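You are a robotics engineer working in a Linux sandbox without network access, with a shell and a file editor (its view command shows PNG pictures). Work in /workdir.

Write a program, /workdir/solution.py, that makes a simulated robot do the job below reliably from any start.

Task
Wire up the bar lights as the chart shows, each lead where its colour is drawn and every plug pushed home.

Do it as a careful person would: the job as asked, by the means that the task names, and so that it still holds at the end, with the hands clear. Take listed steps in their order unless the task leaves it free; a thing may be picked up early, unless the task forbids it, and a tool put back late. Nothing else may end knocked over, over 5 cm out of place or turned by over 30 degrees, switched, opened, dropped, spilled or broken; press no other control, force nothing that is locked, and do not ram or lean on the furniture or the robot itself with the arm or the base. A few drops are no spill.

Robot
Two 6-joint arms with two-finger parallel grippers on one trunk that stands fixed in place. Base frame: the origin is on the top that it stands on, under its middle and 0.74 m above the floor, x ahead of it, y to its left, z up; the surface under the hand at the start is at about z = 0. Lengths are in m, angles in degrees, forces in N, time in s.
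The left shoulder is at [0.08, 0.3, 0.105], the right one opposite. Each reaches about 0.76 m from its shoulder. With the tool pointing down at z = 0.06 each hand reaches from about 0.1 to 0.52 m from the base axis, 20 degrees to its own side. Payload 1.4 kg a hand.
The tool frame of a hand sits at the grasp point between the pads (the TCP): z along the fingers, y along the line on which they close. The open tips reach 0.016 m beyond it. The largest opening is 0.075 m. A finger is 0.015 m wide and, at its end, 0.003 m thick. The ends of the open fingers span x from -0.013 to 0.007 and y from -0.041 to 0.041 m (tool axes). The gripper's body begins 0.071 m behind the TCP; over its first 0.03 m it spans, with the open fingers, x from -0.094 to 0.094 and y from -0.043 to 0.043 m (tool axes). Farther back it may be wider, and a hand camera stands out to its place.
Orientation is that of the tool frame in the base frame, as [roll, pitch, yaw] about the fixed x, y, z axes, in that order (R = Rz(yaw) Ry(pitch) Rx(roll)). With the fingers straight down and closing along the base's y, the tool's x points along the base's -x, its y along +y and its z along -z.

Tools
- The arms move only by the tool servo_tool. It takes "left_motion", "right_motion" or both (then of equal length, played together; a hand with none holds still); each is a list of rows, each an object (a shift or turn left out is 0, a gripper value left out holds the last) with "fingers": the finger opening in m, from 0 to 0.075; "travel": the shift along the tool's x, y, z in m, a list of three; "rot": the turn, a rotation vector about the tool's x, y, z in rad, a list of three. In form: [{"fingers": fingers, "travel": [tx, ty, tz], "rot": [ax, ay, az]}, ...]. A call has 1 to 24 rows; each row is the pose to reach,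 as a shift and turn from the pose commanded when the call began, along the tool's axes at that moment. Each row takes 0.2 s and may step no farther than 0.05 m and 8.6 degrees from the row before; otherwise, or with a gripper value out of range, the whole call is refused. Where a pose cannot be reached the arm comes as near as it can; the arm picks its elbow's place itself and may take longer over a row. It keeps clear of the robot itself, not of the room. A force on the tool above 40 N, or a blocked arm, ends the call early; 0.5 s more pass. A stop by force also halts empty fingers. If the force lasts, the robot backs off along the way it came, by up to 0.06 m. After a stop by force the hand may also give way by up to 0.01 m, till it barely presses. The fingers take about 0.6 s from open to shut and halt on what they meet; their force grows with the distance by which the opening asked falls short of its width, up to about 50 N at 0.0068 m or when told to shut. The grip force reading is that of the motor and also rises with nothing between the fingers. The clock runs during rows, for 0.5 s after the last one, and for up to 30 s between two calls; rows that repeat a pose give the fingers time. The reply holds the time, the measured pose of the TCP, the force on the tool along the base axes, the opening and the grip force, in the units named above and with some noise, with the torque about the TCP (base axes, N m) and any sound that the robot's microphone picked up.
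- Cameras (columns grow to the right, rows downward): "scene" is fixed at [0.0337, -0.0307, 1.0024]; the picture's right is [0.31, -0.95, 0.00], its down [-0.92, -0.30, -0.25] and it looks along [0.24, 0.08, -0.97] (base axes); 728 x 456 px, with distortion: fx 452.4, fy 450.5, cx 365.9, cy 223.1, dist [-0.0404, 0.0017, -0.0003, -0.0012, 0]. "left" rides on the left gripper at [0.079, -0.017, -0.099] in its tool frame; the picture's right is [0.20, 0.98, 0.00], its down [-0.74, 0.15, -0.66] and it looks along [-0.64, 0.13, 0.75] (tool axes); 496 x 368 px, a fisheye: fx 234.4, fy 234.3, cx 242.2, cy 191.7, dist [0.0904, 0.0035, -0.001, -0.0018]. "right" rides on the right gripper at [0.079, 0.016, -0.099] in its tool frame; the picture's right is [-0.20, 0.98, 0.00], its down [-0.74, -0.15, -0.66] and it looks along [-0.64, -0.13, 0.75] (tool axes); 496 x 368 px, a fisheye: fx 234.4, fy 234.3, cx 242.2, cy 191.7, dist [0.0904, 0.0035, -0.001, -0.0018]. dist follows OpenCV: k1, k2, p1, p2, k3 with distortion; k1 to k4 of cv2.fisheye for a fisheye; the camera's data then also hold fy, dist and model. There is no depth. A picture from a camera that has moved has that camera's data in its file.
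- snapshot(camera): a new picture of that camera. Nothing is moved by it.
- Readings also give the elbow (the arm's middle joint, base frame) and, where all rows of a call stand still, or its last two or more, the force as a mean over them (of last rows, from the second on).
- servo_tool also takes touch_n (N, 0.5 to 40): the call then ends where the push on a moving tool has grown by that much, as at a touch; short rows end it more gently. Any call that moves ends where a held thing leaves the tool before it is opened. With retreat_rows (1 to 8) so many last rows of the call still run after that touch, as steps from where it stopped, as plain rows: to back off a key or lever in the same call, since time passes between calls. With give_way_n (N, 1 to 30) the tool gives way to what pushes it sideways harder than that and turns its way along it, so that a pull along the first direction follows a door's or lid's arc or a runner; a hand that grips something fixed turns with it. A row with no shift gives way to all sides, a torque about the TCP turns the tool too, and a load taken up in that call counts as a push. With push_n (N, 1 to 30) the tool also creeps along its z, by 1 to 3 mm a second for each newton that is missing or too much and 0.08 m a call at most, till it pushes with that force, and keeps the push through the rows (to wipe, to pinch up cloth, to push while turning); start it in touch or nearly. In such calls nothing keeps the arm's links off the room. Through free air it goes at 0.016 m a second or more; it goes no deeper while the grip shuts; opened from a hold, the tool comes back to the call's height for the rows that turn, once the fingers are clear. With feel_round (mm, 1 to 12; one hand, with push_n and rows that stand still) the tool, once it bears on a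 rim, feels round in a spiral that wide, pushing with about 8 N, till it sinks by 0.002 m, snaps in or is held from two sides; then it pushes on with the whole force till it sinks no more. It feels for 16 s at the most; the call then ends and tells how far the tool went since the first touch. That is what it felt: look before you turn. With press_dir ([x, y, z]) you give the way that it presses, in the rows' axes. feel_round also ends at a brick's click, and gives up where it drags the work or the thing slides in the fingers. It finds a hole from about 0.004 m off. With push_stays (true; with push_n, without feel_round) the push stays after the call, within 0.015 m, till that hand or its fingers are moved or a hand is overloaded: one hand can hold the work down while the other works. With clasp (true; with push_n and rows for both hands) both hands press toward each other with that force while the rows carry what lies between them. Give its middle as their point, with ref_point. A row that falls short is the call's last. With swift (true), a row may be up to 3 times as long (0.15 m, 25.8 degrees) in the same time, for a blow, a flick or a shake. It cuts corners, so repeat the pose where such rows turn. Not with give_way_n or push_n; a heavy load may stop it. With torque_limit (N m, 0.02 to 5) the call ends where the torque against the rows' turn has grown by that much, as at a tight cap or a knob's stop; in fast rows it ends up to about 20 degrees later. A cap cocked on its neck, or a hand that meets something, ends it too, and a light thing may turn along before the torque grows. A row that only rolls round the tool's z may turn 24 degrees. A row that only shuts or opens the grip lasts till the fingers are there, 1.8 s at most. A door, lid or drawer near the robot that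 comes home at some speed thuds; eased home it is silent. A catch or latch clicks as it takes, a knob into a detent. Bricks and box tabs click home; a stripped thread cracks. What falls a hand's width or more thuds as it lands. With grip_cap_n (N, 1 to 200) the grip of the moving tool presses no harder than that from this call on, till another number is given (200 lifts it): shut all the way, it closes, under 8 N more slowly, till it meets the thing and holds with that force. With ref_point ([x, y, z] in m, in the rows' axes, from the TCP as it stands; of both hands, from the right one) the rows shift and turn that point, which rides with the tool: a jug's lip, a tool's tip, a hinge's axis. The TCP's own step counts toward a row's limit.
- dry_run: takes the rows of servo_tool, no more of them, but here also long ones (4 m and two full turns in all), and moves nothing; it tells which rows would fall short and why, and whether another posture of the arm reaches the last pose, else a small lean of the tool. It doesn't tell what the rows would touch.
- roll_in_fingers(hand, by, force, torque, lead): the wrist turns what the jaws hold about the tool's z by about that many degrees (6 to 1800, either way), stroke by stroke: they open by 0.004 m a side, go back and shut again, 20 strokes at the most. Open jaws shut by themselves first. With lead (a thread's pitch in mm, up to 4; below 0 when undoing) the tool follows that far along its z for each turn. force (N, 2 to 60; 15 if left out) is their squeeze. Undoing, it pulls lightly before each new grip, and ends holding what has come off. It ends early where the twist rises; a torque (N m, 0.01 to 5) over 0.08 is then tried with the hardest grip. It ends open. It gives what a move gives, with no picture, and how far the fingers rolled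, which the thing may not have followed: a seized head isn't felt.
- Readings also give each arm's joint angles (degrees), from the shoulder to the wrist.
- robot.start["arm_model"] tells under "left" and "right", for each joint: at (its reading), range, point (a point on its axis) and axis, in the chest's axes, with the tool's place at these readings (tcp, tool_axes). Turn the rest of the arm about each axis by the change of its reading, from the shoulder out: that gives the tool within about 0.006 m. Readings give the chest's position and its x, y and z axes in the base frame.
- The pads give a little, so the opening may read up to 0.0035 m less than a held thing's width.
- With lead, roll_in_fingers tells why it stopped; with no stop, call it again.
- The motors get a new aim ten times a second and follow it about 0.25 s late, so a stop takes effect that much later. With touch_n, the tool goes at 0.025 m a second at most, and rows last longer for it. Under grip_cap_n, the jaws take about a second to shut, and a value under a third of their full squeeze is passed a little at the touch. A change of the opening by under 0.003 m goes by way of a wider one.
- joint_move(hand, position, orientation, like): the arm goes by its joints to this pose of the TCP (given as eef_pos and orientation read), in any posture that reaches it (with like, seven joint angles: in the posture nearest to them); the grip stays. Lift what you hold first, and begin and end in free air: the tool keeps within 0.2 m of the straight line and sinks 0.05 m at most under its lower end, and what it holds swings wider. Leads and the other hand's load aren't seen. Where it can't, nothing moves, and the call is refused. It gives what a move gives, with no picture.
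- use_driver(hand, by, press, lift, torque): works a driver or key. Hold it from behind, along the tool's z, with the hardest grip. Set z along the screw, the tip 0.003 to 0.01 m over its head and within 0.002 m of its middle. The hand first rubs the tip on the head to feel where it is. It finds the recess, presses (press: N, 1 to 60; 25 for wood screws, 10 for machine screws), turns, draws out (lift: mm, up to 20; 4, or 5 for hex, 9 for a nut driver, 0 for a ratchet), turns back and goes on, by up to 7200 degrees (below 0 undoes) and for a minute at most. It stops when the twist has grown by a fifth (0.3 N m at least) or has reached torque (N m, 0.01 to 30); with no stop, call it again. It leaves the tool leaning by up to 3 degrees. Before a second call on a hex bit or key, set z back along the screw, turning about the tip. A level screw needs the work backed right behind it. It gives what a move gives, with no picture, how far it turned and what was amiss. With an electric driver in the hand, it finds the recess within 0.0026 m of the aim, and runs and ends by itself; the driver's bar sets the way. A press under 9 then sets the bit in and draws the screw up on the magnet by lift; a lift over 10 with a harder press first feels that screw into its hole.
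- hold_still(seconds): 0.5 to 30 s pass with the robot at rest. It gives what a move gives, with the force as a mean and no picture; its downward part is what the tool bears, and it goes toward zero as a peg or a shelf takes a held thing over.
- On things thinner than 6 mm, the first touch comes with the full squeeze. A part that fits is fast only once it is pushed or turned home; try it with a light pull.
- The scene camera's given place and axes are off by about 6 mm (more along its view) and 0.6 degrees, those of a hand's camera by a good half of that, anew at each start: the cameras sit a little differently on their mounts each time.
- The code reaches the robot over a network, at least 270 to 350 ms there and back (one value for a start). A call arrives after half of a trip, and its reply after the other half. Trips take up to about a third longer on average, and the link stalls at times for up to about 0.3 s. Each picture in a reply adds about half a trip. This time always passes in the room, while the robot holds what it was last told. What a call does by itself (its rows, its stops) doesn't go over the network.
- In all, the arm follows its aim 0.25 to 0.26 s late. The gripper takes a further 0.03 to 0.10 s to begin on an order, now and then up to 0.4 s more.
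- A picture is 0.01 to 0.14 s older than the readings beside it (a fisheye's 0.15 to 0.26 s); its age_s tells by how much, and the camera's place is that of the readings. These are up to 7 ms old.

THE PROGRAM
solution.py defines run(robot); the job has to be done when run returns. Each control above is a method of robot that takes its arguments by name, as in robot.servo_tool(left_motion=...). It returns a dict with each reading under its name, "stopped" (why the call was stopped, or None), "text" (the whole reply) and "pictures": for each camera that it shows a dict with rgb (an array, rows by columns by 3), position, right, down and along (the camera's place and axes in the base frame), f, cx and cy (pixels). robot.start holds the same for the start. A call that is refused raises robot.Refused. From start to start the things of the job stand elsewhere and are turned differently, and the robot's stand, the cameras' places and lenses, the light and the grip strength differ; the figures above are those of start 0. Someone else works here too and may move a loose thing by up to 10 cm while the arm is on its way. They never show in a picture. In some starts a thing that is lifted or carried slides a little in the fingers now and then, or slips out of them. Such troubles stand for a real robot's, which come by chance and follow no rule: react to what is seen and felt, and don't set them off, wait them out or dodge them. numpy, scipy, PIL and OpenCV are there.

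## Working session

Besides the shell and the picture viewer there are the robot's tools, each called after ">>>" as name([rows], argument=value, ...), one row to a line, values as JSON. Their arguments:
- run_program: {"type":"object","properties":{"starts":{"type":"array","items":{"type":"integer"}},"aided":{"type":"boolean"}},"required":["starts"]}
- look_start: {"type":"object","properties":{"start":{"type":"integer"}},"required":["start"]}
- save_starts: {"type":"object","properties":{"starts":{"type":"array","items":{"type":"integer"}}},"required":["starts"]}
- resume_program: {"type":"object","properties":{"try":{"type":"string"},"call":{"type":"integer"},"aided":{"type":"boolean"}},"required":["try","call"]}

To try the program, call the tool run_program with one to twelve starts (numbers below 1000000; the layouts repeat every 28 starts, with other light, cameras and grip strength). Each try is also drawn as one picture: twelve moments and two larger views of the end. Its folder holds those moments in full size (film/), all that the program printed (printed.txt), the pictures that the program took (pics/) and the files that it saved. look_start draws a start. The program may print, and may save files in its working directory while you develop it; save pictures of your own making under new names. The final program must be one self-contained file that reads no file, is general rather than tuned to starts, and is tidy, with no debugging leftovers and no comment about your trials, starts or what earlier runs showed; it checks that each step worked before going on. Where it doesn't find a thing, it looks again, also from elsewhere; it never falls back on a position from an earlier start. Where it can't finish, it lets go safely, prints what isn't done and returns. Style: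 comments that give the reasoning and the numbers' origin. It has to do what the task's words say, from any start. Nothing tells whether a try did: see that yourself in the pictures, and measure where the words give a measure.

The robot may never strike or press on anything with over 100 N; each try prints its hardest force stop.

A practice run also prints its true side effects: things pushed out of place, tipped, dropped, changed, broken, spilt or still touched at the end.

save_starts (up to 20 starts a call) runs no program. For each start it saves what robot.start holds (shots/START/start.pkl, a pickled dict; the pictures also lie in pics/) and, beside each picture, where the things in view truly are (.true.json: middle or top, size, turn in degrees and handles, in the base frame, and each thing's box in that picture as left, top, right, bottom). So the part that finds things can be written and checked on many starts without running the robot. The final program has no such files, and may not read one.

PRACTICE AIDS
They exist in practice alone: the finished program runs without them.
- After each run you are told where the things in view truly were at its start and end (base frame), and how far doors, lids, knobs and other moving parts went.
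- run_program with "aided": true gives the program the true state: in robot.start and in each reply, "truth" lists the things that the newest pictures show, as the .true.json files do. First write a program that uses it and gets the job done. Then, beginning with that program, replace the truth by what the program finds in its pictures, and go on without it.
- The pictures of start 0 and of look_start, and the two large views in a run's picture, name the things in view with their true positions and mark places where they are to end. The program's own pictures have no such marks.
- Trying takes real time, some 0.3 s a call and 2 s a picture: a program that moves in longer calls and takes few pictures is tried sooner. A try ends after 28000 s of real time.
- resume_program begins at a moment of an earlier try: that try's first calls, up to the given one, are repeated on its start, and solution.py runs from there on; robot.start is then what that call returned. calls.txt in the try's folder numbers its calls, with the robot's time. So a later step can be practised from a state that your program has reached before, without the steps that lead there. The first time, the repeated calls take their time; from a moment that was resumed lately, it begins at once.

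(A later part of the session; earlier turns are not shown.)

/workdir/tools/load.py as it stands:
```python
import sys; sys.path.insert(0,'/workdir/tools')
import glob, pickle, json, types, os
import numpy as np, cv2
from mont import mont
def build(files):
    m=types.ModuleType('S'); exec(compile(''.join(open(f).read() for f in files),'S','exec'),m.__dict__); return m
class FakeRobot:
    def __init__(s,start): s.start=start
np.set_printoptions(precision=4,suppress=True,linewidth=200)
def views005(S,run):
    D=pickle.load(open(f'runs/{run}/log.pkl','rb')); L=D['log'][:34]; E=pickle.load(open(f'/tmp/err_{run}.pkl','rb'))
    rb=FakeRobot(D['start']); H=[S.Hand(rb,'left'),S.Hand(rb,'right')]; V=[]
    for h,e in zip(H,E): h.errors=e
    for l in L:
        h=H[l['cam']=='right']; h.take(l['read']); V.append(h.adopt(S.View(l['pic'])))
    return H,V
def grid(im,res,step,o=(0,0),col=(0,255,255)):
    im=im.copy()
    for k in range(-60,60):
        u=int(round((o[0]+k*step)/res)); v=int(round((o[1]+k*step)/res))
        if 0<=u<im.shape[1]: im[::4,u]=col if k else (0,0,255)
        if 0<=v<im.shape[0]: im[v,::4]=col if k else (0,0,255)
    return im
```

```bash
cd /workdir; cat src/d_vision.py src/d2_chart.py
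```

```text
# ------------------------------------------------------------------ seeing sockets

def free_part(view):
    """1 where the view shows the room, 0 where it shows its own gripper."""
    if not hasattr(view, 'free'):
        view.free = view.hand.open_view(view.gap, 3).astype(np.float32)
    return view.free


def upright_grid(x, ys, zs):
    return np.stack(np.broadcast_arrays(x, ys[None, :], zs[:, None]), -1)


def ring_map(view, x, ys, zs):
    """How much each place of an upright plane looks like a socket (0 to 1): a dark hole in an even
    grey ring of 16 mm on an even face, which may be lighter or darker than the ring."""
    grid, step = upright_grid(x, ys, zs), abs(ys[1] - ys[0])
    image = np.log(view.sample(view.rgb.astype(np.float32), grid) + 25)
    half = int(0.0112 / step)
    radius = np.hypot(*np.mgrid[-half:half + 1, -half:half + 1]) * step
    means, scatter = [], 0.004                                   # the floor stands for the grain
    for inner, outer in ((-1, 0.002), (0.004, 0.007), (0.009, 0.011)):
        zone = ((radius > inner) & (radius <= outer)).astype(np.float32)
        zone /= zone.sum()
        means.append(cv2.filter2D(image, -1, zone))
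        if inner > 0:
            scatter = scatter + (cv2.filter2D(image**2, -1, zone) - means[-1] ** 2).mean(-1)
    hole, ring, face = means
    contrast = np.maximum((ring - hole).mean(-1), 0) * np.sqrt(((ring - face) ** 2).mean(-1))
    seen = cv2.erode(view.sample(free_part(view), grid), np.ones(radius.shape, np.uint8)) > 0.9
    return contrast / (contrast + scatter) * seen


def ring_ray(view, socket, reach=0.005):
    """The ray from a camera to the socket near a given place, or None where it shows none."""
    offsets = np.arange(-reach - 0.012, reach + 0.012, 0.0004)
    score = ring_map(view, socket[0], socket[1] + offsets, socket[2] + offsets)
    score *= np.hypot(offsets[None, :], offsets[:, None]) < reach
    if score.max() < 0.55:
        return None
    row, column = ndimage.center_of_mass(np.maximum(score - 0.85 * score.max(), 0))
    return unit(socket + [0, offsets[0] + 0.0004 * column, offsets[0] + 0.0004 * row] - view.p)


def faces_front(view, point):
    """Whether a view is near and square enough to a device's front to make out its socket."""
    way = point - view.p
    return np.linalg.norm(way) < 0.42 and unit(way)[0] > 0.55 and way @ view.R[:, 2] > 0


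def find_sockets(views):
    """The eight sockets from left to right, or None. Every view votes along its rays for the depth
    of the devices' fronts; the best plane's peaks are then triangulated one by one."""
    ys, zs, middle = np.arange(0.6, -0.6, -0.001), np.arange(-0.02, 0.1, 0.001), 0.46
    maps = [ring_map(v, middle, ys, zs) ** 2 for v in views]
    best = None
    for x in np.arange(0.40, 0.54, 0.002):
        votes = np.zeros((len(zs), len(ys)), np.float32)
        for view, scores in zip(views, maps):
            k = (middle - view.p[0]) / (x - view.p[0])
            shift = [(1 - k) * (ys[0] - view.p[1]) * 1000, (1 - k) * (view.p[2] - zs[0]) * 1000]
            votes += cv2.warpAffine(scores, np.c_[k * np.eye(2), shift], votes.shape[::-1],
                                    flags=cv2.INTER_LINEAR | cv2.WARP_INVERSE_MAP)
        votes = cv2.GaussianBlur(votes, (0, 0), 1.0)
        level = np.sort(votes, 1)[:, -40:].sum(1).argmax()      # the sockets are all at one height
        line = votes[max(level - 4, 0):level + 5].max(0)
        peaks = np.flatnonzero(line == ndimage.maximum_filter1d(line, 61))
        peaks = np.sort(peaks[np.argsort(-line[peaks])[:8]])
        if best is None or line[peaks].sum() > best[0]:
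            best = line[peaks].sum(), [np.array([x, ys[i], zs[level]]) for i in peaks]
    sockets = []
    for guess in best[1]:
        sights = [(v.p, ring_ray(v, guess, 0.007)) for v in views if faces_front(v, guess)]
        sights = [s for s in sights if s[1] is not None]
        if len(sights) < 2:
            return None
        # A ray square to the front, through the guess, holds the depth where the views are alike.
        origins, rays = map(np.array, zip(*sights))
        hits = origins + rays * ((guess[0] - origins[:, 0]) / rays[:, 0])[:, None]
        wide = np.linalg.norm(rays - rays.mean(0), axis=1).max() > 0.15
        sockets.append(crossing(origins, rays) if wide else hits.mean(0))
    sockets = np.array(sockets)
    dimmer = -np.diff(sockets[2:6, 1])                           # the dimmer's four are evenly spaced
    return sockets if len(sockets) == 8 and np.ptp(dimmer) < 0.004 else None


# ------------------------------------------------------------------ seeing plugs

def colour_map(view, colour):
    """How surely each pixel has a lead's colour (0 to 1), from its ratios of red and blue to green.
    The limits lie about midway between the leads and the brown table or the grey things."""
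    maps = view.__dict__.setdefault('colour_maps', {})
    if colour not in maps:
        r, g, b = np.moveaxis(np.log(view.rgb.astype(np.float32) + 12), -1, 0)
        margin = {'red': np.minimum(r - g - 0.62, r - b - 0.62),
                  'green': np.minimum(g - r - 0.16, g - b - 0.1),
                  'blue': np.minimum(b - r - 0.36, b - g - 0.18),
                  'yellow': np.minimum(g - b - 0.5, 0.32 - np.abs(r - g - 0.18))}[colour]
        maps[colour] = np.clip(0.5 + margin / 0.3, 0, 1)
    return maps[colour]


def body_map(view, colour):
    """The colour map with the cuts mended that other leads' cables make where they cross in front."""
    maps = view.__dict__.setdefault('body_maps', {})
    if colour not in maps:
        own = colour_map(view, colour)
        others = np.max([colour_map(view, other) for other in COLOURS if other != colour], axis=0)
        closed = cv2.morphologyEx(own, cv2.MORPH_CLOSE, np.ones((19, 19), np.uint8))
        maps[colour] = np.maximum(own, np.minimum(closed, cv2.dilate(others, np.ones((3, 3), np.uint8))))
    return maps[colour]


class Plug:
    """A plug's body: its middle and the way its pin points."""

    def __init__(self, colour, centre, axis, score=0.0, view=None):
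        self.colour, self.centre, self.axis = colour, centre, axis
        self.score, self.view = score, view

    @property
    def heading(self):
        return heading_of(self.axis)

    @property
    def front(self):
        return self.centre + self.axis * BODY_LENGTH / 2


def nearest(plugs, place, reach):
    """The plug nearest to a place, or None if there is none within `reach` of it."""
    return min((plug for plug in plugs if distance(plug.centre, place) < reach),
               key=lambda plug: distance(plug.centre, place), default=None)


def outline(eye, centre, axis):
    """Points on the silhouette of a plug's body as seen from `eye`, and their outward normals.
    Takes arrays of plugs; the points run along the last axis but one."""
    sight = unit(centre - eye)
    across = unit(np.cross(axis, sight))
    onward = np.cross(sight, across)                             # the axis as it looks from the eye
    squash = np.abs((axis * sight).sum(-1, keepdims=True))       # the end faces look like ellipses
    points, normals = [], []
    for end in (1, -1):
        middle = centre + end * axis * BODY_LENGTH / 2
        rim = end * onward * squash + np.sign((axis * sight).sum(-1, keepdims=True)) * (
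            -end * sight * np.sqrt(1 - squash**2))
        for angle in np.radians([-62, -42, -24, -8, 8, 24, 42, 62]):
            c, s = np.cos(angle), np.sin(angle)
            points.append(middle + BODY_RADIUS * (c * rim + s * across))
            normals.append(unit(end * c * onward + s * squash * across))
        for k in np.linspace(-0.42, 0.42, 7):
            points.append(centre + axis * k * BODY_LENGTH + end * BODY_RADIUS * across)
            normals.append(end * across)
    return np.stack(points, -2), np.stack(normals, -2)


def plug_scores(view, colour, centre, axis):
    """How well arrays of supposed plugs fit a view (up to 1), and how much of each it shows."""
    colours, free = body_map(view, colour), free_part(view)
    points, normals = outline(view.p, centre, axis)
    inside = view.sample(colours, points - 0.0018 * normals)
    outside = view.sample(colours, points + 0.0022 * normals)
    shown = view.sample(free, points)
    # Just beyond the outline the boot has the lead's colour and the metal pin hasn't.
    beyond = np.array([0.0015, 0.003, 0.0045])[:, None]
    pin, boot = (view.sample(colours, points[:, k:k + 2].mean(1)[:, None]
                             + normals[:, k:k + 2].mean(1)[:, None] * beyond).mean(1) for k in (3, 18))
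    filled = view.sample(colours, centre[:, None] + axis[:, None] * np.array([[-0.009], [0], [0.009]]))
    edge = (inside * (1 - 0.7 * outside)).mean(1)
    return 0.6 * edge + 0.2 * filled.mean(1) + 0.2 * (boot - pin), shown.mean(1)


def fit_outline(view, colour, pose_of, spread):
    """Fit the body's outline to the coloured patch in a view. `pose_of` gives the middle and axis for
    some parameters, which start at 0 and are expected within `spread`. Returns the parameters and the
    share of the visible outline that ends on an edge."""
    spread = np.asarray(spread, float)
    params, share = np.zeros(len(spread)), 0.0
    pixel = distance(pose_of(params)[0], view.p) / view.focal[0]
    for search in np.maximum([0.003, 0.003, 0.002, 0.0015, 0.0012, 0.0012], 2 * pixel):
        points, normals = outline(view.p, *pose_of(params))
        depth = np.linspace(-search - 0.001, search + 0.001, 33)
        probes = points[:, None] + normals[:, None] * depth[:, None]
        profile = view.sample(body_map(view, colour), probes)
        usable = view.sample(free_part(view), probes)[:, 12:21].min(1) > 0.5
        fall = np.maximum(profile[:, :-1] - profile[:, 1:], 0) ** 2
        edge = fall @ (depth[:-1] + depth[1:]) / 2 / (fall.sum(1) + 1e-9)
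        good = usable & (profile[:, :12].max(1) - profile[:, -12:].min(1) > 0.5)
        slopes = [((outline(view.p, *pose_of(params + d))[0] - points) * normals).sum(1) / d.sum()
                  for d in np.diag(spread * 0.01)]
        J, miss = np.array(slopes).T[good], edge[good]
        weight = 1 / (0.0004**2 * (1 + (miss / (0.4 * search)) ** 2))
        params += np.linalg.solve(J.T * weight @ J + np.diag(spread**-2),
                                  J.T * weight @ miss - params * spread**-2)
        share = (np.abs(miss) < max(0.0008, 1.3 * pixel)).sum() / max(usable.sum(), 8)
    return params, share


def plugs_on_table(view, colour, front_x):
    """Plugs of one colour that lie on the table in this view, best first."""
    mask = body_map(view, colour) * free_part(view) > 0.5
    thickness = ndimage.distance_transform_edt(mask)
    rows, columns = np.nonzero((thickness >= 2) & (thickness > 0.75 * ndimage.maximum_filter(thickness, 5)))
    if not len(rows):
        return []
    spots = view.on_plane(np.c_[columns, rows], 2, BODY_RADIUS)
    distance = np.linalg.norm(spots - view.p, axis=1)
    radius = thickness[rows, columns] * distance / view.focal[0]
    keep = ((spots - view.p) @ view.R[:, 2] > 0) & (distance < 0.5) & (spots[:, 0] < front_x + 0.04)
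    keep &= (radius > 0.0036) & (radius < 0.016)                 # a cable is 2 mm in radius
    cells = np.unique(np.round(spots[keep] / 0.002), axis=0) * 0.002
    if not len(cells):
        return []
    cells = cells[::len(cells) // 600 + 1]
    cells[:, 2] = BODY_RADIUS
    headings = np.arange(0, 360, 15.0)
    centre = np.repeat(cells, len(headings), 0)
    axis = np.tile([along_heading(h) for h in headings], (len(cells), 1))
    score, shown = plug_scores(view, colour, centre, axis)
    score[shown < 0.7] = 0
    plugs = []
    for _ in range(5):
        i = score.argmax()
        if score[i] < 0.5:
            break

        def pose_of(d, c=centre[i], h=heading_of(axis[i])):
            return c + [d[0], d[1], 0], along_heading(h + d[2])

        params, share = fit_outline(view, colour, pose_of, [0.005, 0.005, 15])
        c, a = pose_of(params)
        fits = plug_scores(view, colour, np.array([c, c]), np.array([a, -a]))[0]
        if share > 0.45 and fits.max() > 0.6 and all(np.linalg.norm(c - p.centre) > 0.01 for p in plugs):
            plugs.append(Plug(colour, c, a if fits[0] > fits[1] else -a, float(fits.max()), view))
        offset = centre - centre[i]
        score[(np.abs(offset @ a) < 0.02) & (np.abs(offset @ np.cross(Z, a)) < 0.008)] = 0
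    return sorted(plugs, key=lambda p: -p.score)


def ranged(plug, above):
    """A plug seen at a slant, placed along its line of sight by a sighting from above. An arm may
    take the table for 6 mm lower than it is, which would put such a plug 12 mm too far out."""
    slopes = [(p.centre - p.view.p) / (p.centre - p.view.p)[2] for p in (plug, above)]
    level = [p.centre + slope * (BODY_RADIUS - p.centre[2]) for p, slope in zip((plug, above), slopes)]
    spread = slopes[0] - slopes[1]
    rise = np.clip((level[1] - level[0]) @ spread / (spread @ spread + 0.2), -0.003, 0.008)
    return Plug(plug.colour, level[0] + rise * slopes[0], plug.axis, plug.score, plug.view)


def snagged_lead(view):
    """The colour of another lead that hangs on the fingers or on their plug, or None. Only such a
    cable shows in front of them, where it covers 100 pixels and more."""
    lens = view.hand.mounted_lens()
    solid = ndimage.binary_erosion(free_part(view) == 0, iterations=8).astype(np.uint8)
    cv2.circle(solid, lens.pixels(view.held.centre).round().astype(int).tolist(), 10, 1, -1)
    rows, columns = np.indices(solid.shape)
    solid[distance(np.stack([columns, rows], -1), lens.pixels(FINGERTIP)) > 45] = 0
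    covered = {colour: ndimage.binary_opening(colour_map(view, colour) > 0.5, np.ones((3, 3)))[solid > 0].sum()
               for colour in COLOURS if colour != view.held.colour}
    note('   snag', *[int(n) for n in covered.values()]) #DEV
    return max(covered, key=covered.get) if max(covered.values()) > 40 else None


def measure_held(view, held):
    """The plug in the fingers as this view shows it, in tool axes, or None. The pads fix it sideways,
    but it may have slid or tipped between them. The camera sees it almost from behind: the top of
    its front rim shows between the fingers, and the lower half of its rear rim beside the cable."""
    centre, axis = view.tool_p + view.tool_R @ held.centre, view.tool_R @ held.axis
    above = np.cross(axis, view.tool_R[:, 1])
    points, normals = outline(view.p, centre, axis)
    rises = np.arange(-0.006, 0.0061, 0.0001)
    found = []
    for rim, count in ((slice(2, 6), 3), (slice(15, 23), 3)):
        def colour_at(*offsets):
            return np.mean([view.sample(colour_map(view, held.colour), points[rim] + offset * normals[rim]
                                        + rises[:, None, None] * above) for offset in offsets], axis=0)

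        edges = colour_at(-0.0004, -0.001, -0.002) - colour_at(0.0004, 0.001, 0.002)
        # The cable hides part of the rim, so the clearest points count most.
        strength = 0.7 * np.sort(edges)[:, -count:].mean(1) + 0.3 * edges.mean(1)
        note('   rim', rises[strength.argmax()] * 1000, strength.max()) #DEV
        if strength.max() < 0.5 or not 3 < strength.argmax() < len(rises) - 4:
            return None
        weight = np.maximum(strength - 0.9 * strength.max(), 0)
        found.append(rises @ weight / weight.sum())
    # A plug that is farther forward looks higher. One end lay on the table when it was gripped, so
    # the first 2 mm of such a shift are more likely than a rise of both ends.
    sight = unit(centre - view.p)
    slope = -(sight @ above) / (sight @ axis)
    forward = np.clip(0.6 * min(found) / slope, -0.002, 0.002)
    front, rear = np.array(found) - slope * forward
    return Plug(held.colour, held.centre + view.tool_R.T @ (forward * axis + (front + rear) / 2 * above),
                view.tool_R.T @ unit(BODY_LENGTH * axis + (front - rear) * above))


def standing_out(view, colour, place):
    """How far the plug in a socket is short of home, or None where the view shows no plug there."""
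    shorts = np.arange(-0.003, 0.017, 0.001)
    centres = place - np.outer(shorts + BODY_LENGTH / 2, X)
    scores = plug_scores(view, colour, centres, np.tile(X, (len(shorts), 1)))[0]
    best = scores.argmax()
    params, share = fit_outline(view, colour, lambda d: (centres[best] + d, X), [0.004, 0.002, 0.0005])
    note('   standing out', colour, round(scores[best], 2), (shorts[best] - params[0]) * 1000, params * 1000, share) #DEV
    return shorts[best] - params[0] if scores[best] > 0.45 and share > 0.25 else None


class Clutter:
    """Where leads lie on a patch of the table or hang over it, by the newest views that show each
    place. A cable in the air is where two views agree on it; by one view alone it is taken to lie on
    the table. With a `plug` given, its own body is left out, and the air is searched too."""

    def __init__(self, views, low, high, step, plug=None):
        self.low, self.step = low[:2], step
        heights = np.arange(0.002, 0.04 if plug else 0.003, 0.004)
        grid = np.stack(np.meshgrid(np.arange(low[0], high[0], step), np.arange(low[1], high[1], step),
                                    heights, indexing='ij'), -1)
        points = grid.reshape(len(grid), -1, 3)
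        filled = np.ones((len(COLOURS),) + points.shape[:2], bool)
        count, moves = np.zeros(points.shape[:2], int), np.zeros(points.shape[:2], int)
        for k, view in enumerate(views):
            way = points - view.p
            reach = np.linalg.norm(way, axis=-1)
            shown = (reach < 0.33) & (way[..., 2] < -0.4 * reach)
            shown &= (count == 0) | (count == 1) & (moves == view.moves)
            if not shown.any() or any(distance(view.p, newer.p) < 0.03 for newer in views[:k]):
                continue
            at = view.pixels(points).astype(np.float32)
            shown &= cv2.remap(free_part(view), at, None, cv2.INTER_LINEAR) > 0.9
            for layer, colour in zip(filled, COLOURS):
                mask = cv2.dilate(colour_map(view, colour), np.ones((3, 3), np.uint8))
                if plug and plug.colour == colour:
                    ends = view.pixels(plug.centre + np.outer([-0.016, 0.009], plug.axis)).round().astype(int)
                    width = (2 * BODY_RADIUS + 0.007) * view.focal[0] / distance(plug.centre, view.p)
                    cv2.line(mask, *ends.tolist(), 0, int(width))
                layer &= ~shown | (cv2.remap(mask, at, None, cv2.INTER_LINEAR) > 0.5)
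            count += shown
            moves[shown] = view.moves
        count, filled = count.reshape(grid.shape[:3]), filled.reshape((-1,) + grid.shape[:3])
        self.maps = (filled & (count >= np.where(heights < 0.003, 1, 2))).any(-1)
        self.unseen = count[..., 0] == 0

    def at(self, points, except_colour=None):
        """1 for points with a lead over or under them, 0 for bare ones, and a little for unseen ones."""
        cells = np.clip(np.round((points[..., :2] - self.low) / self.step), 0, np.subtract(self.unseen.shape, 1))
        cells = tuple(np.moveaxis(cells.astype(int), -1, 0))
        leads = self.maps[[colour != except_colour for colour in COLOURS]].any(0)
        return np.maximum(leads[cells], 0.03 * self.unseen[cells])


# ------------------------------------------------------------------ reading the chart

def read_chart(views, front_x):
    """The colours of the eight lead ends on the chart from left to right, or None. The chart draws
    the devices in the order in which they stand, with the leads hanging from them; so a level line
    just below the devices crosses all eight ends, with bare paper between them."""
    ys, zs = np.arange(0.45, -0.45, -0.001), np.arange(0.06, 0.28, 0.002)
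    eight_ends = re.compile(r'p{6}' + 8 * r'\.{0,5}([0-3]{2,16})\.{0,5}p{3,}')
    votes = collections.Counter()
    for view, slant in itertools.product(views, np.arange(-0.12, 0.121, 0.02)):
        # The chart stands about 0.23 m behind the sockets; one that is turned looks slanted.
        grid = upright_grid(front_x + 0.23, ys, zs) + slant * ys[:, None] * Z
        image = np.log(view.sample(view.rgb, grid) + 12.0)
        middle = image[:, 250:-250].reshape(-1, 3)
        image -= np.median(middle[middle.min(1) >= np.percentile(middle.min(1), 75)], axis=0)
        r, g, b = np.moveaxis(image, -1, 0)                      # now relative to the paper's colour
        inks = np.array([r - np.maximum(g, b) - 0.22, g - np.maximum(r, b) - 0.1,
                         b - np.maximum(r, g) - 0.12, np.minimum(r, g) - b - 0.22])
        marks = np.where(image.min(-1) > -0.35, 'p', '.')
        marks[inks.max(0) > 0] = inks.argmax(0).astype(str)[inks.max(0) > 0]
        for found in filter(None, (eight_ends.search(''.join(line)) for line in marks)):
            ends = tuple(COLOURS[int(max(run, key=run.count))] for run in found.groups())
            votes[ends] += all(ends.count(colour) == 2 for colour in COLOURS)
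    note('chart', votes) #DEV
    ends, count = max(votes.items(), key=lambda vote: vote[1], default=(None, 0))
    return ends if count >= max(5, 0.8 * votes.total()) else None
```

```bash
cd /workdir; cat tools/L.py tools/J.py tools/ev.sh tools/ed.py tools/tr.py; cat src/c_calib.py; ls runs; df -h . | tail -1; nproc
```

```text
import sys; sys.path.insert(0,'/workdir/tools')
from load import *
def note(*a): pass
def mod(verbose=False):
    S=build(['src/'+f+'.py' for f in ('a_geom','0_const','b_hand','c_calib','d_vision','d2_chart','e_job')])
    S.note=(lambda *a: print(*a)) if verbose else note; S.keep=S.show=S.jlog=note; return S
def rundir(r): return sorted(glob.glob(f'/workdir/runs/{r}'if 'start' in r else f'/workdir/runs/{r}*'))[-1]
def records(r,upto=10**9,only=None):
    f=open(rundir(r)+'/log.pkl','rb'); i=0
    while i<upto:
        try: d=pickle.load(f)
        except Exception: return
        if only is None or i in only: d['i']=i; yield d
        i+=1
def hands(S,r):
    st=pickle.load(open(rundir(r)+'/start.pkl','rb')); rb=FakeRobot(st); return rb,[S.Hand(rb,'left'),S.Hand(rb,'right')]
def view(S,d,H):
    v=S.View.__new__(S.View); v.__dict__.update(d); v.rgb=cv2.imdecode(d['png'],1); del v.png; v.hand=H[d['hand']=='right']
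    v.hand.errors=d['errors']; v.held=d['held'] and S.Plug(*d['held']); return v
if __name__=='__main__':   # L.py run mode idx...
    mode=sys.argv[2]; idx=[]
    for a in sys.argv[3:]: idx+=list(range(int(a.split('-')[0]),int(a.split('-')[-1])+1))
    D={d['i']:d for d in records(sys.argv[1],max(idx)+1,set(idx))}; ims=[]
    sc={'z':2.0,'m':1.5,'f':0.8,'b':1.5,'s':0.53}[mode]; idx=[i for i in idx if i in D]
    for i in idx:
        im=cv2.imdecode(D[i]['png'],1)[...,::-1]
        if mode=='z': im=im[80:240,145:345]
        if mode=='m': im=im[20:250,112:378]
        ims.append(cv2.resize(im[::-1,::-1],None,fx=sc,fy=sc,interpolation=cv2.INTER_CUBIC if sc>1 else cv2.INTER_AREA))
    mont(ims,{'z':4,'m':4,'f':4,'b':2,'s':6}[mode],'/workdir/v/a.png',1,[f"{i} {D[i]['hand'][0]} {D[i]['tag']}" for i in idx])
import sys; sys.path.insert(0,'/workdir/tools')
from L import *
import re,ast,time
def job(S,run,places=None):
    rb,_=hands(S,run); J=S.Job(rb); X,Y,Z=np.eye(3)
    if places is None:
        m=re.findall(r'survey [\d.]+ (\[\[.*?\]\])',open(rundir(run)+'/log.txt').read())
        places=np.array(ast.literal_eval(m[-1]))/1000
    colours=('red','green','red','green','blue','yellow','yellow','blue')
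    J.sockets=[S.Socket(*e) for e in zip(range(8),places,colours)]; J.front_x=np.median(places[:,0])
    for first,last,left,right,crown in S.DEVICES:
        x,_,z=places[first:last+1].mean(0); low=np.array([x,places[last,1]-right,-0.1]); high=np.array([x+0.12,places[first,1]+left,z+S.ABOVE_SOCKET])
        J.devices+=[(low,high)]+[(low+0.012*X,high+crown*Z)]*(crown>0)
    J.devices.append((np.array([J.front_x+0.11,-1,-0.1]),np.array([2,1,0.3])))
    return J
#!/bin/bash
# short event view of a log
grep -E "pop|^==|^\*\* IN|^!!|grip|spot|held |6N|push |pulled|stopped|reach|END|crossed \[np.True_, np.True_|hold |view.* low" /workdir/runs/$1/log.txt | sed 's/np\.//g; s/ from the left//; s/the commanded pose is now the measured one//; s/  */ /g' | awk '/grip/{g=$0;next} /view/{v=$2;next} /hold /{print g " v" v " |" $0; next} /spot/{s=$0;next} {if(s!="")print s; s=""; print}' | cut -c1-${2:-135}
def sub(f,a,b,n=1):
    f='/workdir/src/'+f+'.py'; s=open(f).read(); assert s.count(a)>=1,(f,a); assert n==0 or s.count(a)==1,('many',a); open(f,'w').write(s.replace(a,b))
import sys; sys.path.insert(0,'/workdir/tools')
from L import *
# truth track of plugs of a colour through a run
last={}
for d in records(sys.argv[1]):
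    if not d['truth']: continue
    out=[]
    for n,c in d['truth']:
        if sys.argv[2] in n:
            c=np.array(c)*1000
            if n not in last or np.linalg.norm(last[n]-c)>1.0:
                out.append(f"{n}={c.round(1).tolist()}"); last[n]=c
    if out: print(d['i'],d['tag'],d['call'],*out)

# ------------------------------------------------------------------ self-calibration

def feature_tracks(views):
    """Corners of the room, the devices and the chart, each followed through three or more views."""
    sift, matcher = cv2.SIFT_create(1200, contrastThreshold=0.02), cv2.BFMatcher()
    found = []
    for view in views:
        grey = cv2.cvtColor(view.rgb, cv2.COLOR_RGB2GRAY)
        keys, words = sift.detectAndCompute(grey, view.hand.open_view(view.gap).astype(np.uint8))
        # OpenCV's SIFT reports places a quarter pixel too far right and down.
        found.append((view.bearings(np.array([k.pt for k in keys]) - 0.25), words))
    parent = {}

    def root(a):
        while parent.setdefault(a, a) != a:
            a = parent[a]
        return a

    for i, (rays_i, words_i) in enumerate(found):
        for j, (rays_j, words_j) in enumerate(found[:i]):
            pairs = np.array([(m.queryIdx, m.trainIdx)
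                              for m, n in matcher.knnMatch(words_i, words_j, k=2)
                              if m.distance < 0.7 * n.distance])
            if len(pairs) < 15:
                continue
            a, b = rays_i[pairs[:, 0]], rays_j[pairs[:, 1]]
            _, good = cv2.findEssentialMat(a[:, :2] / a[:, 2:], b[:, :2] / b[:, 2:], np.eye(3),
                                           cv2.RANSAC, 0.99, 0.005, 200)
            if good is not None and good.sum() >= 14:
                for m, n in pairs[good.ravel() > 0]:
                    parent[root((i, m))] = root((j, n))
    groups = {}
    for member in list(parent):
        groups.setdefault(root(member), []).append(member)
    return [[(i, found[i][0][k]) for i, k in group] for group in groups.values()
            if len(group) >= 3 and len({i for i, _ in group}) == len(group)]


def crossing(origins, rays):
    """The point nearest to several rays."""
    across = np.eye(3) - rays[:, :, None] * rays[:, None, :]
    return np.linalg.solve(across.sum(0) + 1e-9 * np.eye(3), np.einsum('nij,nj->i', across, origins))


def fingertip_rays(hand, views):
    """The fingertips' places on the tool, each with its bearing in the hand's camera. In the mean of
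    several pictures the room blurs away and the dark fingers stay."""
    mean = np.mean([v.rgb[..., 0] for v in views if v.hand is hand], axis=0).astype(np.float32)
    found, zoom = [], 4
    for side in (1, -1):
        # The last 3 mm of a finger are too thin and too rounded to show.
        tip = FINGERTIP - 0.003 * Z + side * (hand.gap / 2 + 0.0015) * Y
        left, top = hand.mounted_lens().pixels(tip).round().astype(int) - 26
        patch = cv2.resize(mean[top:top + 52, left:left + 52], None, fx=zoom, fy=zoom,
                           interpolation=cv2.INTER_CUBIC)
        level = (np.percentile(patch[-8 * zoom:], 10) + np.median(patch[:20 * zoom])) / 2
        parts, _ = ndimage.label(patch < level)
        rows, columns = np.nonzero(parts == np.bincount(parts[-1], parts[-1] > 0).argmax())
        # A finger is a narrow wedge that enters the patch from below and ends within it.
        if rows.min() > 0 and len(rows) < 0.3 * patch.size:
            end = np.array([columns[rows < rows.min() + 2 * zoom].mean() + 0.5, rows.min()])
            found.append((tip, hand.lens.bearings(end / zoom - 0.5 + [left, top])[0]))
    return found


def calibrate(hands, views):
    """Bundle adjustment of both arms' errors (see Hand.errors) and of the tracked points.
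    Returns the share of sightings that the result explains within a pixel."""
    tracks = feature_tracks(views)
    if len(tracks) < 60:
        return 0.0
    of_view = np.array([i for track in tracks for i, _ in track])
    of_point = np.array([k for k, track in enumerate(tracks) for _ in track])
    bearing = np.array([ray for track in tracks for _, ray in track])
    size = len(ERROR_SPREAD)
    prior = np.tile(ERROR_SPREAD, len(hands)) ** -2.0
    fingertips = [fingertip_rays(hand, views) for hand in hands]
    points = None
    for step in range(25):
        effect = np.zeros((len(views), 6, size * len(hands)))
        for i, view in enumerate(views):
            first = size * hands.index(view.hand)
            effect[i, :, first:first + size] = view.hand.place(view)
        origin = np.array([v.p for v in views])[of_view]
        ray = np.einsum('nij,nj->ni', np.array([v.R for v in views])[of_view], bearing)
        if points is None:
            points = np.empty((len(tracks), 3))
            for k in range(len(tracks)):
                o, d = origin[of_point == k], ray[of_point == k]
                points[k] = crossing(o, d)
                if ((points[k] - o) * d).sum(1).min() < 0.08 or np.linalg.norm(points[k]) > 4:
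                    points[k] = o.mean(0) + 1.5 * d.mean(0)      # too little parallax: far away
        reach = np.linalg.norm(points[of_point] - origin, axis=1)
        seen = (points[of_point] - origin) / reach[:, None]
        miss = (seen - ray) * views[0].focal[0]
        off = np.linalg.norm(miss, axis=1)
        # Outliers fade out as the tolerance shrinks from 20 px (5 degrees) to under one.
        weight = 1.0 / (1 + (off / max(0.7, 20 * 0.7**step)) ** 2)
        by_point = (np.eye(3) - seen[:, :, None] * seen[:, None, :]) / reach[:, None, None]
        by_turn = np.cross(np.eye(3), ray[:, None, :])
        A = views[0].focal[0] * np.concatenate([-by_point, by_turn], 2) @ effect[of_view]
        B = views[0].focal[0] * by_point
        At, Bt = (weight[:, None, None] * M.transpose(0, 2, 1) for M in (A, B))
        V = np.tile(2.0 * np.eye(3), (len(tracks), 1, 1))       # damps points without parallax
        W, g = np.zeros((len(tracks), A.shape[2], 3)), np.zeros((len(tracks), 3))
        np.add.at(V, of_point, Bt @ B)
        np.add.at(W, of_point, At @ B)
        np.add.at(g, of_point, np.einsum('nij,nj->ni', Bt, miss))
        V = np.linalg.inv(V)
        errors = np.concatenate([hand.errors for hand in hands])
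        normal = (At @ A).sum(0) + np.diag(prior) - (W @ V @ W.transpose(0, 2, 1)).sum(0)
        slope = (np.einsum('nij,nj->i', At, miss) + prior * errors
                 - np.einsum('nij,nj->i', W @ V, g))
        for k, hand in enumerate(hands):
            # The fingertips tie the camera to the tool, and count as much as 400 other sightings.
            lens, mount, gain = hand.mounted_lens(), slice(size * k + 6, size * k + 12), 20 * views[0].focal[0]
            for tip, tip_bearing in fingertips[k]:
                to_tip, tip_ray = unit(tip - lens.p), lens.R @ tip_bearing
                across = (np.eye(3) - np.outer(to_tip, to_tip)) / np.linalg.norm(tip - lens.p)
                J = gain * np.hstack([-across, np.cross(np.eye(3), tip_ray)])
                normal[mount, mount] += J.T @ J
                slope[mount] += J.T @ (gain * (to_tip - tip_ray))
        change = -np.linalg.solve(normal, slope)
        shift = -np.einsum('nij,nj->ni', V, g + change @ W)
        points += shift * np.minimum(1, 0.3 / (np.linalg.norm(shift, axis=1) + 1e-9))[:, None]
        for hand, part in zip(hands, np.split(errors + change, len(hands))):
            hand.errors = part
    for view in views:
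        view.hand.place(view)
    return float((off < 1.0).mean())

002_start1
004_start0
005_start0
005_start1
006_start0
007_start0
008_start0
009_start0
010_start0
011_start0
012_start0
012_start14
013_start0
013_start14
014_start0
015_start0
015_start1
015_start11
015_start14
015_start4
015_start9
016_start0
016_start1
016_start11
016_start19
016_start4
016_start9
/dev/vda        252G  2.8G   79G   4% /
2
```

```bash
cd /workdir; tools/ev.sh 016_start19 125 | grep -v "push 17.*True\|6N\|held True" | head -90
```

```text
== socket 3 (red) try 0 plug [ 0.398 -0.042 0.006] 103.728 
 grip right [-0.005, 35.0, -12.0, 0.0, 0.03] 0.09 v20 | hold [ 1.5 0. -2.4] 34.686 table 1.064
** IN socket 3 (red)
== socket 1 (red) try 0 plug [0.388 0.014 0.006] 4.747 
 grip left [-0.005, 35.0, 0.0, 0.0, 0.03] 0.0 v26 | hold [-0.328 0. -0.115] 35.546 table 2.642
** IN socket 1 (red)
== socket 6 (yellow) try 0 plug [0.422 0.161 0.006] -109.579 
!! SETBACK the fingers didn't close on the plug alone
== socket 6 (yellow) try 1 plug [0.426 0.146 0.006] -108.885 
 grip left [-0.005, 35.0, 12.0, 0.0, 0.021] 0.24 v36 | hold [ 1. 0. -2.1] 35.062 table 1.558
** IN socket 6 (yellow)
== socket 7 (yellow) try 0 plug [0.442 0.132 0.006] -83.193 
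!! SETBACK the fingers didn't close on the plug alone
== socket 7 (yellow) try 1 plug [0.438 0.123 0.006] -96.803 
!! SETBACK the fingers didn't close on the plug alone
== socket 7 (yellow) try 2 plug [0.44 0.124 0.006] -91.269 
!! SETBACK the fingers didn't close on the plug alone
== socket 7 (yellow) try 3 plug [0.438 0.124 0.006] -93.695 
!! SETBACK the plug isn't where it was
== socket 7 (yellow) try 4 plug [0.443 0.124 0.006] -90.407 
!! SETBACK the plug isn't where it was
== socket 7 (yellow) try 5 plug [0.387 0.252 0.006] 118.636 
!! SETBACK the plug isn't where it was
== socket 7 (yellow) try 6 plug [0.441 0.124 0.006] -88.156 
!! SETBACK the plug isn't where it was
== socket 7 (yellow) try 7 plug [0.443 0.124 0.006] -88.123 
!! SETBACK the plug isn't where it was
== search yellow [0.443 0.124 0.006]
== socket 2 (green) try 0 plug [0.324 0.046 0.006] -66.98 
 grip left [-0.005, 35.0, 0.0, 0.0, 0.03] 0.0 v68 | hold [ 0.282 0. -0.061] 34.957 table 3.603
** IN socket 2 (green)
== socket 4 (green) try 0 plug [0.274 0.03 0.006] -43.707 
 grip left [-0.005, 35.0, 0.0, 0.0, 0.021] 2.66 v74 | hold [-0.648 0. -0.362] 35.408 table 4.964
** IN socket 4 (green)
== socket 7 (yellow) try 9 plug [0.44 0.129 0.006] -95.68 
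!! SETBACK the fingers didn't close on the plug alone
== socket 7 (yellow) try 10 plug [0.436 0.128 0.006] -92.65 
!! SETBACK the fingers didn't close on the plug alone
== socket 7 (yellow) try 11 plug [0.44 0.127 0.006] -95.077 
!! SETBACK the fingers didn't close on the plug alone
== socket 8 (blue) try 0 plug [ 0.15 -0.005 0.006] 84.991 
 grip right [-0.005, 35.0, 0.0, 0.0, 0.03] 0.01 v93 | hold [ 0.384 0. -0.16 ] 35.365 table 6.117
** IN socket 8 (blue)
== socket 5 (blue) try 0 plug [0.217 0.026 0.006] 84.355 
 grip right [-0.005, 35.0, 0.0, 0.0, 0.03] 0.0 v99 | hold [ 1.008 0. -0.167] 35.294 table 5.183
** IN socket 5 (blue)
== inspect
END real 987.918 cpu 175.565
```

```bash
cd /workdir; tools/ev.sh 016_start11 125 | grep -v "push 17.*True\|6N\|held True" | head -110
```

```text
== socket 3 (red) try 0 plug [0.376 0.012 0.006] 104.356 aside
 grip right [-0.005, 35.0, 0.0, 0.0, 0.03] 1.01 v38 | hold [-0.207 0. -0.082] 34.997 table 0.679
 spot [0.329 0.06 0.006] 105.0 104.778 0.2
== socket 7 (yellow) try 0 plug [0.422 0.212 0.006] 57.501 
 grip left [-0.005, 35.0, 0.0, 180.0, 0.03] 1.43 v44 | hold [-8.2 0. -0. ] -145.345 table -0.382
 grip left [-0.005, 35.0, 0.0, 0.0, 0.03] 0.0 v50 | hold [ 0.129 0. -0.003] 34.749 table 1.79
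 spot [0.309 0.12 0.006] -120.0 -124.492 0.37
** IN socket 7 (yellow)
== socket 6 (yellow) try 0 plug [0.436 0.14 0.006] -58.383 
 grip left [-0.005, 35.0, -12.0, 0.0, 0.03] 0.19 v56 | hold [ 2.9 0. -2.2] 34.678 table -0.875
 held False [ 2.9 0. -2.2] 34.678
 push 17 [-2.3 -1.3 -3.5] [ 2.2 -3.5 2.4] False [ 0.438 -0.992 -0.052]
 push 22 [-2.1 -1.4 -3.3] [-3.9 2.8 -0.9] False [-0.271 -1.101 0.027]
 push 17 [-1.2 -1.3 -3.7] [-0.7 1.5 0.9] False [-0.151 -0.183 -0.105]
 push 22 [-1. -0.7 -4.1] [-1.3 0.3 -2.3] False [-0.454 -0.593 -0.157]
 push 26 [-0.8 0.4 -4.9] [ 4.5 -4.6 2.2] False [-0.596 -0.615 0.127]
 pulled [27.8 -2.2 7.7] [ 0.3 0.7 -0.1]
 held False [ 2.9 0. -2.2] 34.678
 push 17 [-2.5 0.2 -4.1] [ 5.2 -4.6 1.1] False [-0.279 -0.993 -0.067]
 push 22 [-2.7 -0.2 -3.5] [-3.8 2.9 1. ] False [-0.458 -0.588 0.043]
 push 17 [-1.7 0.4 -3.8] [ 0.4 -1.3 0.5] False [-0.297 -0.49 -0.037]
 push 22 [-2.4 -0.4 -4.5] [ 2.8 -5. 1.3] False [-0.303 -0.483 -0.036]
 push 26 [-0.1 -3.1 -5.9] [ 1.9 -2.8 -0.5] False [-0.066 -0.196 0.25 ]
 pulled [27.3 -4.4 6.7] [ 0.2 1.8 -0.3]
 spot [0.329 0.12 0.006] 15.0 14.62 0.2
!! SETBACK the plug has moved
== socket 6 (yellow) try 2 plug [0.355 0.432 0.006] 67.349 
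!! SETBACK the plug isn't where it was
== search yellow [0.355 0.432 0.006]
== socket 6 (yellow) try 4 plug [0.324 0.148 0.006] -26.091 
!! SETBACK the plug has moved
== socket 6 (yellow) try 5 plug [0.327 0.151 0.006] -39.429 
!! SETBACK the plug has moved
== search yellow [0.327 0.151 0.006]
== socket 3 (red) try 1 plug [ 0.338 -0.002 0.006] 87.291 
 grip right [-0.005, 35.0, 0.0, 0.0, 0.03] 3.0 v86 | hold [-1.003 0. -1.372] 35.548 table 3.589
 crossed [True_, True_] 1
 held False [-1.003 0. -1.372] 35.548
** IN socket 3 (red)
== socket 1 (red) try 0 plug [0.346 0.099 0.006] 151.703 
!! SETBACK the fingers didn't close on the plug alone
== socket 1 (red) try 1 plug [0.365 0.169 0.006] 119.025 
!! SETBACK the fingers didn't close on the plug alone
== socket 1 (red) try 2 plug [0.37 0.176 0.006] 118.151 
!! SETBACK the fingers didn't close on the plug alone
== socket 1 (red) try 3 plug [0.374 0.181 0.006] 114.107 
!! SETBACK the fingers didn't close on the plug alone
== socket 1 (red) try 4 plug [0.376 0.18 0.006] 116.57 
 grip right [0.008, 20.0, -24.0, 0.0, 0.03] 4.62 v113 | hold [-14.7 0. -5.9] 20.004 table 1.074
 crossed [True_, True_] 0
 grip left [-0.005, 35.0, 0.0, 0.0, 0.021] 0.15 v119 | hold [1.5 0. 0. ] 34.884 table 1.245
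 spot [0.329 0.1 0.006] -15.0 37.607 0.36
** IN socket 1 (red)
== socket 6 (yellow) try 7 plug [0.388 0.206 0.006] 23.924 
 grip left [0.002, 20.0, 0.0, 0.0, 0.03] 1.15 v125 | hold [-9.1 0. 0.4] 19.997 table -0.127
 grip left [-0.005, 35.0, 0.0, 0.0, 0.03] 3.0 v131 | hold [-0.371 0. -0.053] 35.277 table 2.48
 spot [0.329 0.08 0.006] 15.0 14.454 0.29
 crossed [True_, True_] 1
!! snagged red
 grip left [-0.005, 35.0, 0.0, 0.0, 0.03] 3.0 v137 | hold [-1.442 0. -0.148] 35.514 table 2.903
 spot [0.329 0.06 0.006] 15.0 17.102 0.16
 crossed [True_, True_] 1
** IN socket 6 (yellow)
== socket 8 (blue) try 0 plug [0.278 0.15 0.006] 109.317 
 grip right [-0.036, 20.0, 0.0, 0.0, 0.021] 1.98 v144 | hold [28.5 0. 10.3] 20.278 table 2.176
 crossed [True_, True_] 1
 grip right [0.008, 20.0, 0.0, -18.0, 0.021] 2.44 v152 | hold [-14.6 0. -1. ] 20.273 table 2.932
 grip right [-0.005, 35.0, 0.0, 0.0, 0.03] 0.06 v158 | hold [ 1.162 0. -0.178] 35.306 table 3.005
 spot [0.269 0.1 0.006] 75.0 73.895 0.29
** IN socket 8 (blue)
== socket 2 (green) try 0 plug [0.228 0.153 0.006] -119.212 
 grip left [-0.005, 35.0, 0.0, 0.0, 0.03] 0.13 v164 | hold [-0.802 0. -0.013] 34.93 table 3.124
** IN socket 2 (green)
== socket 4 (green) try 0 plug [0.204 0.156 0.006] -103.01 
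 grip left [-0.005, 35.0, 0.0, 0.0, 0.03] 0.0 v171 | hold [ 0.834 0. -0.078] 34.981 table 3.08
** IN socket 4 (green)
== socket 5 (blue) try 0 plug [ 0.226 -0.071 0.006] -126.13 
 grip left [-0.005, 35.0, 0.0, 0.0, 0.021] 0.45 v177 | hold [ 0.343 0. -0.102] 35.204 table 2.606
!! snagged yellow
 spot [ 0.269 -0.02 0.006] -120.0 -122.154 0.26
END real 1448.112 cpu 164.16
```

```bash
cd /workdir; python3 tools/L.py 016_start19 f 30 31 32 38 39 40 41 42 43 44 45 46; ls runs/016_start19; cp v/a.png v/b.png
```

```text
calls.txt
film
film.png
joints.pkl
log.pkl
log.txt
pics
printed.txt
solution.py
start.pkl
```

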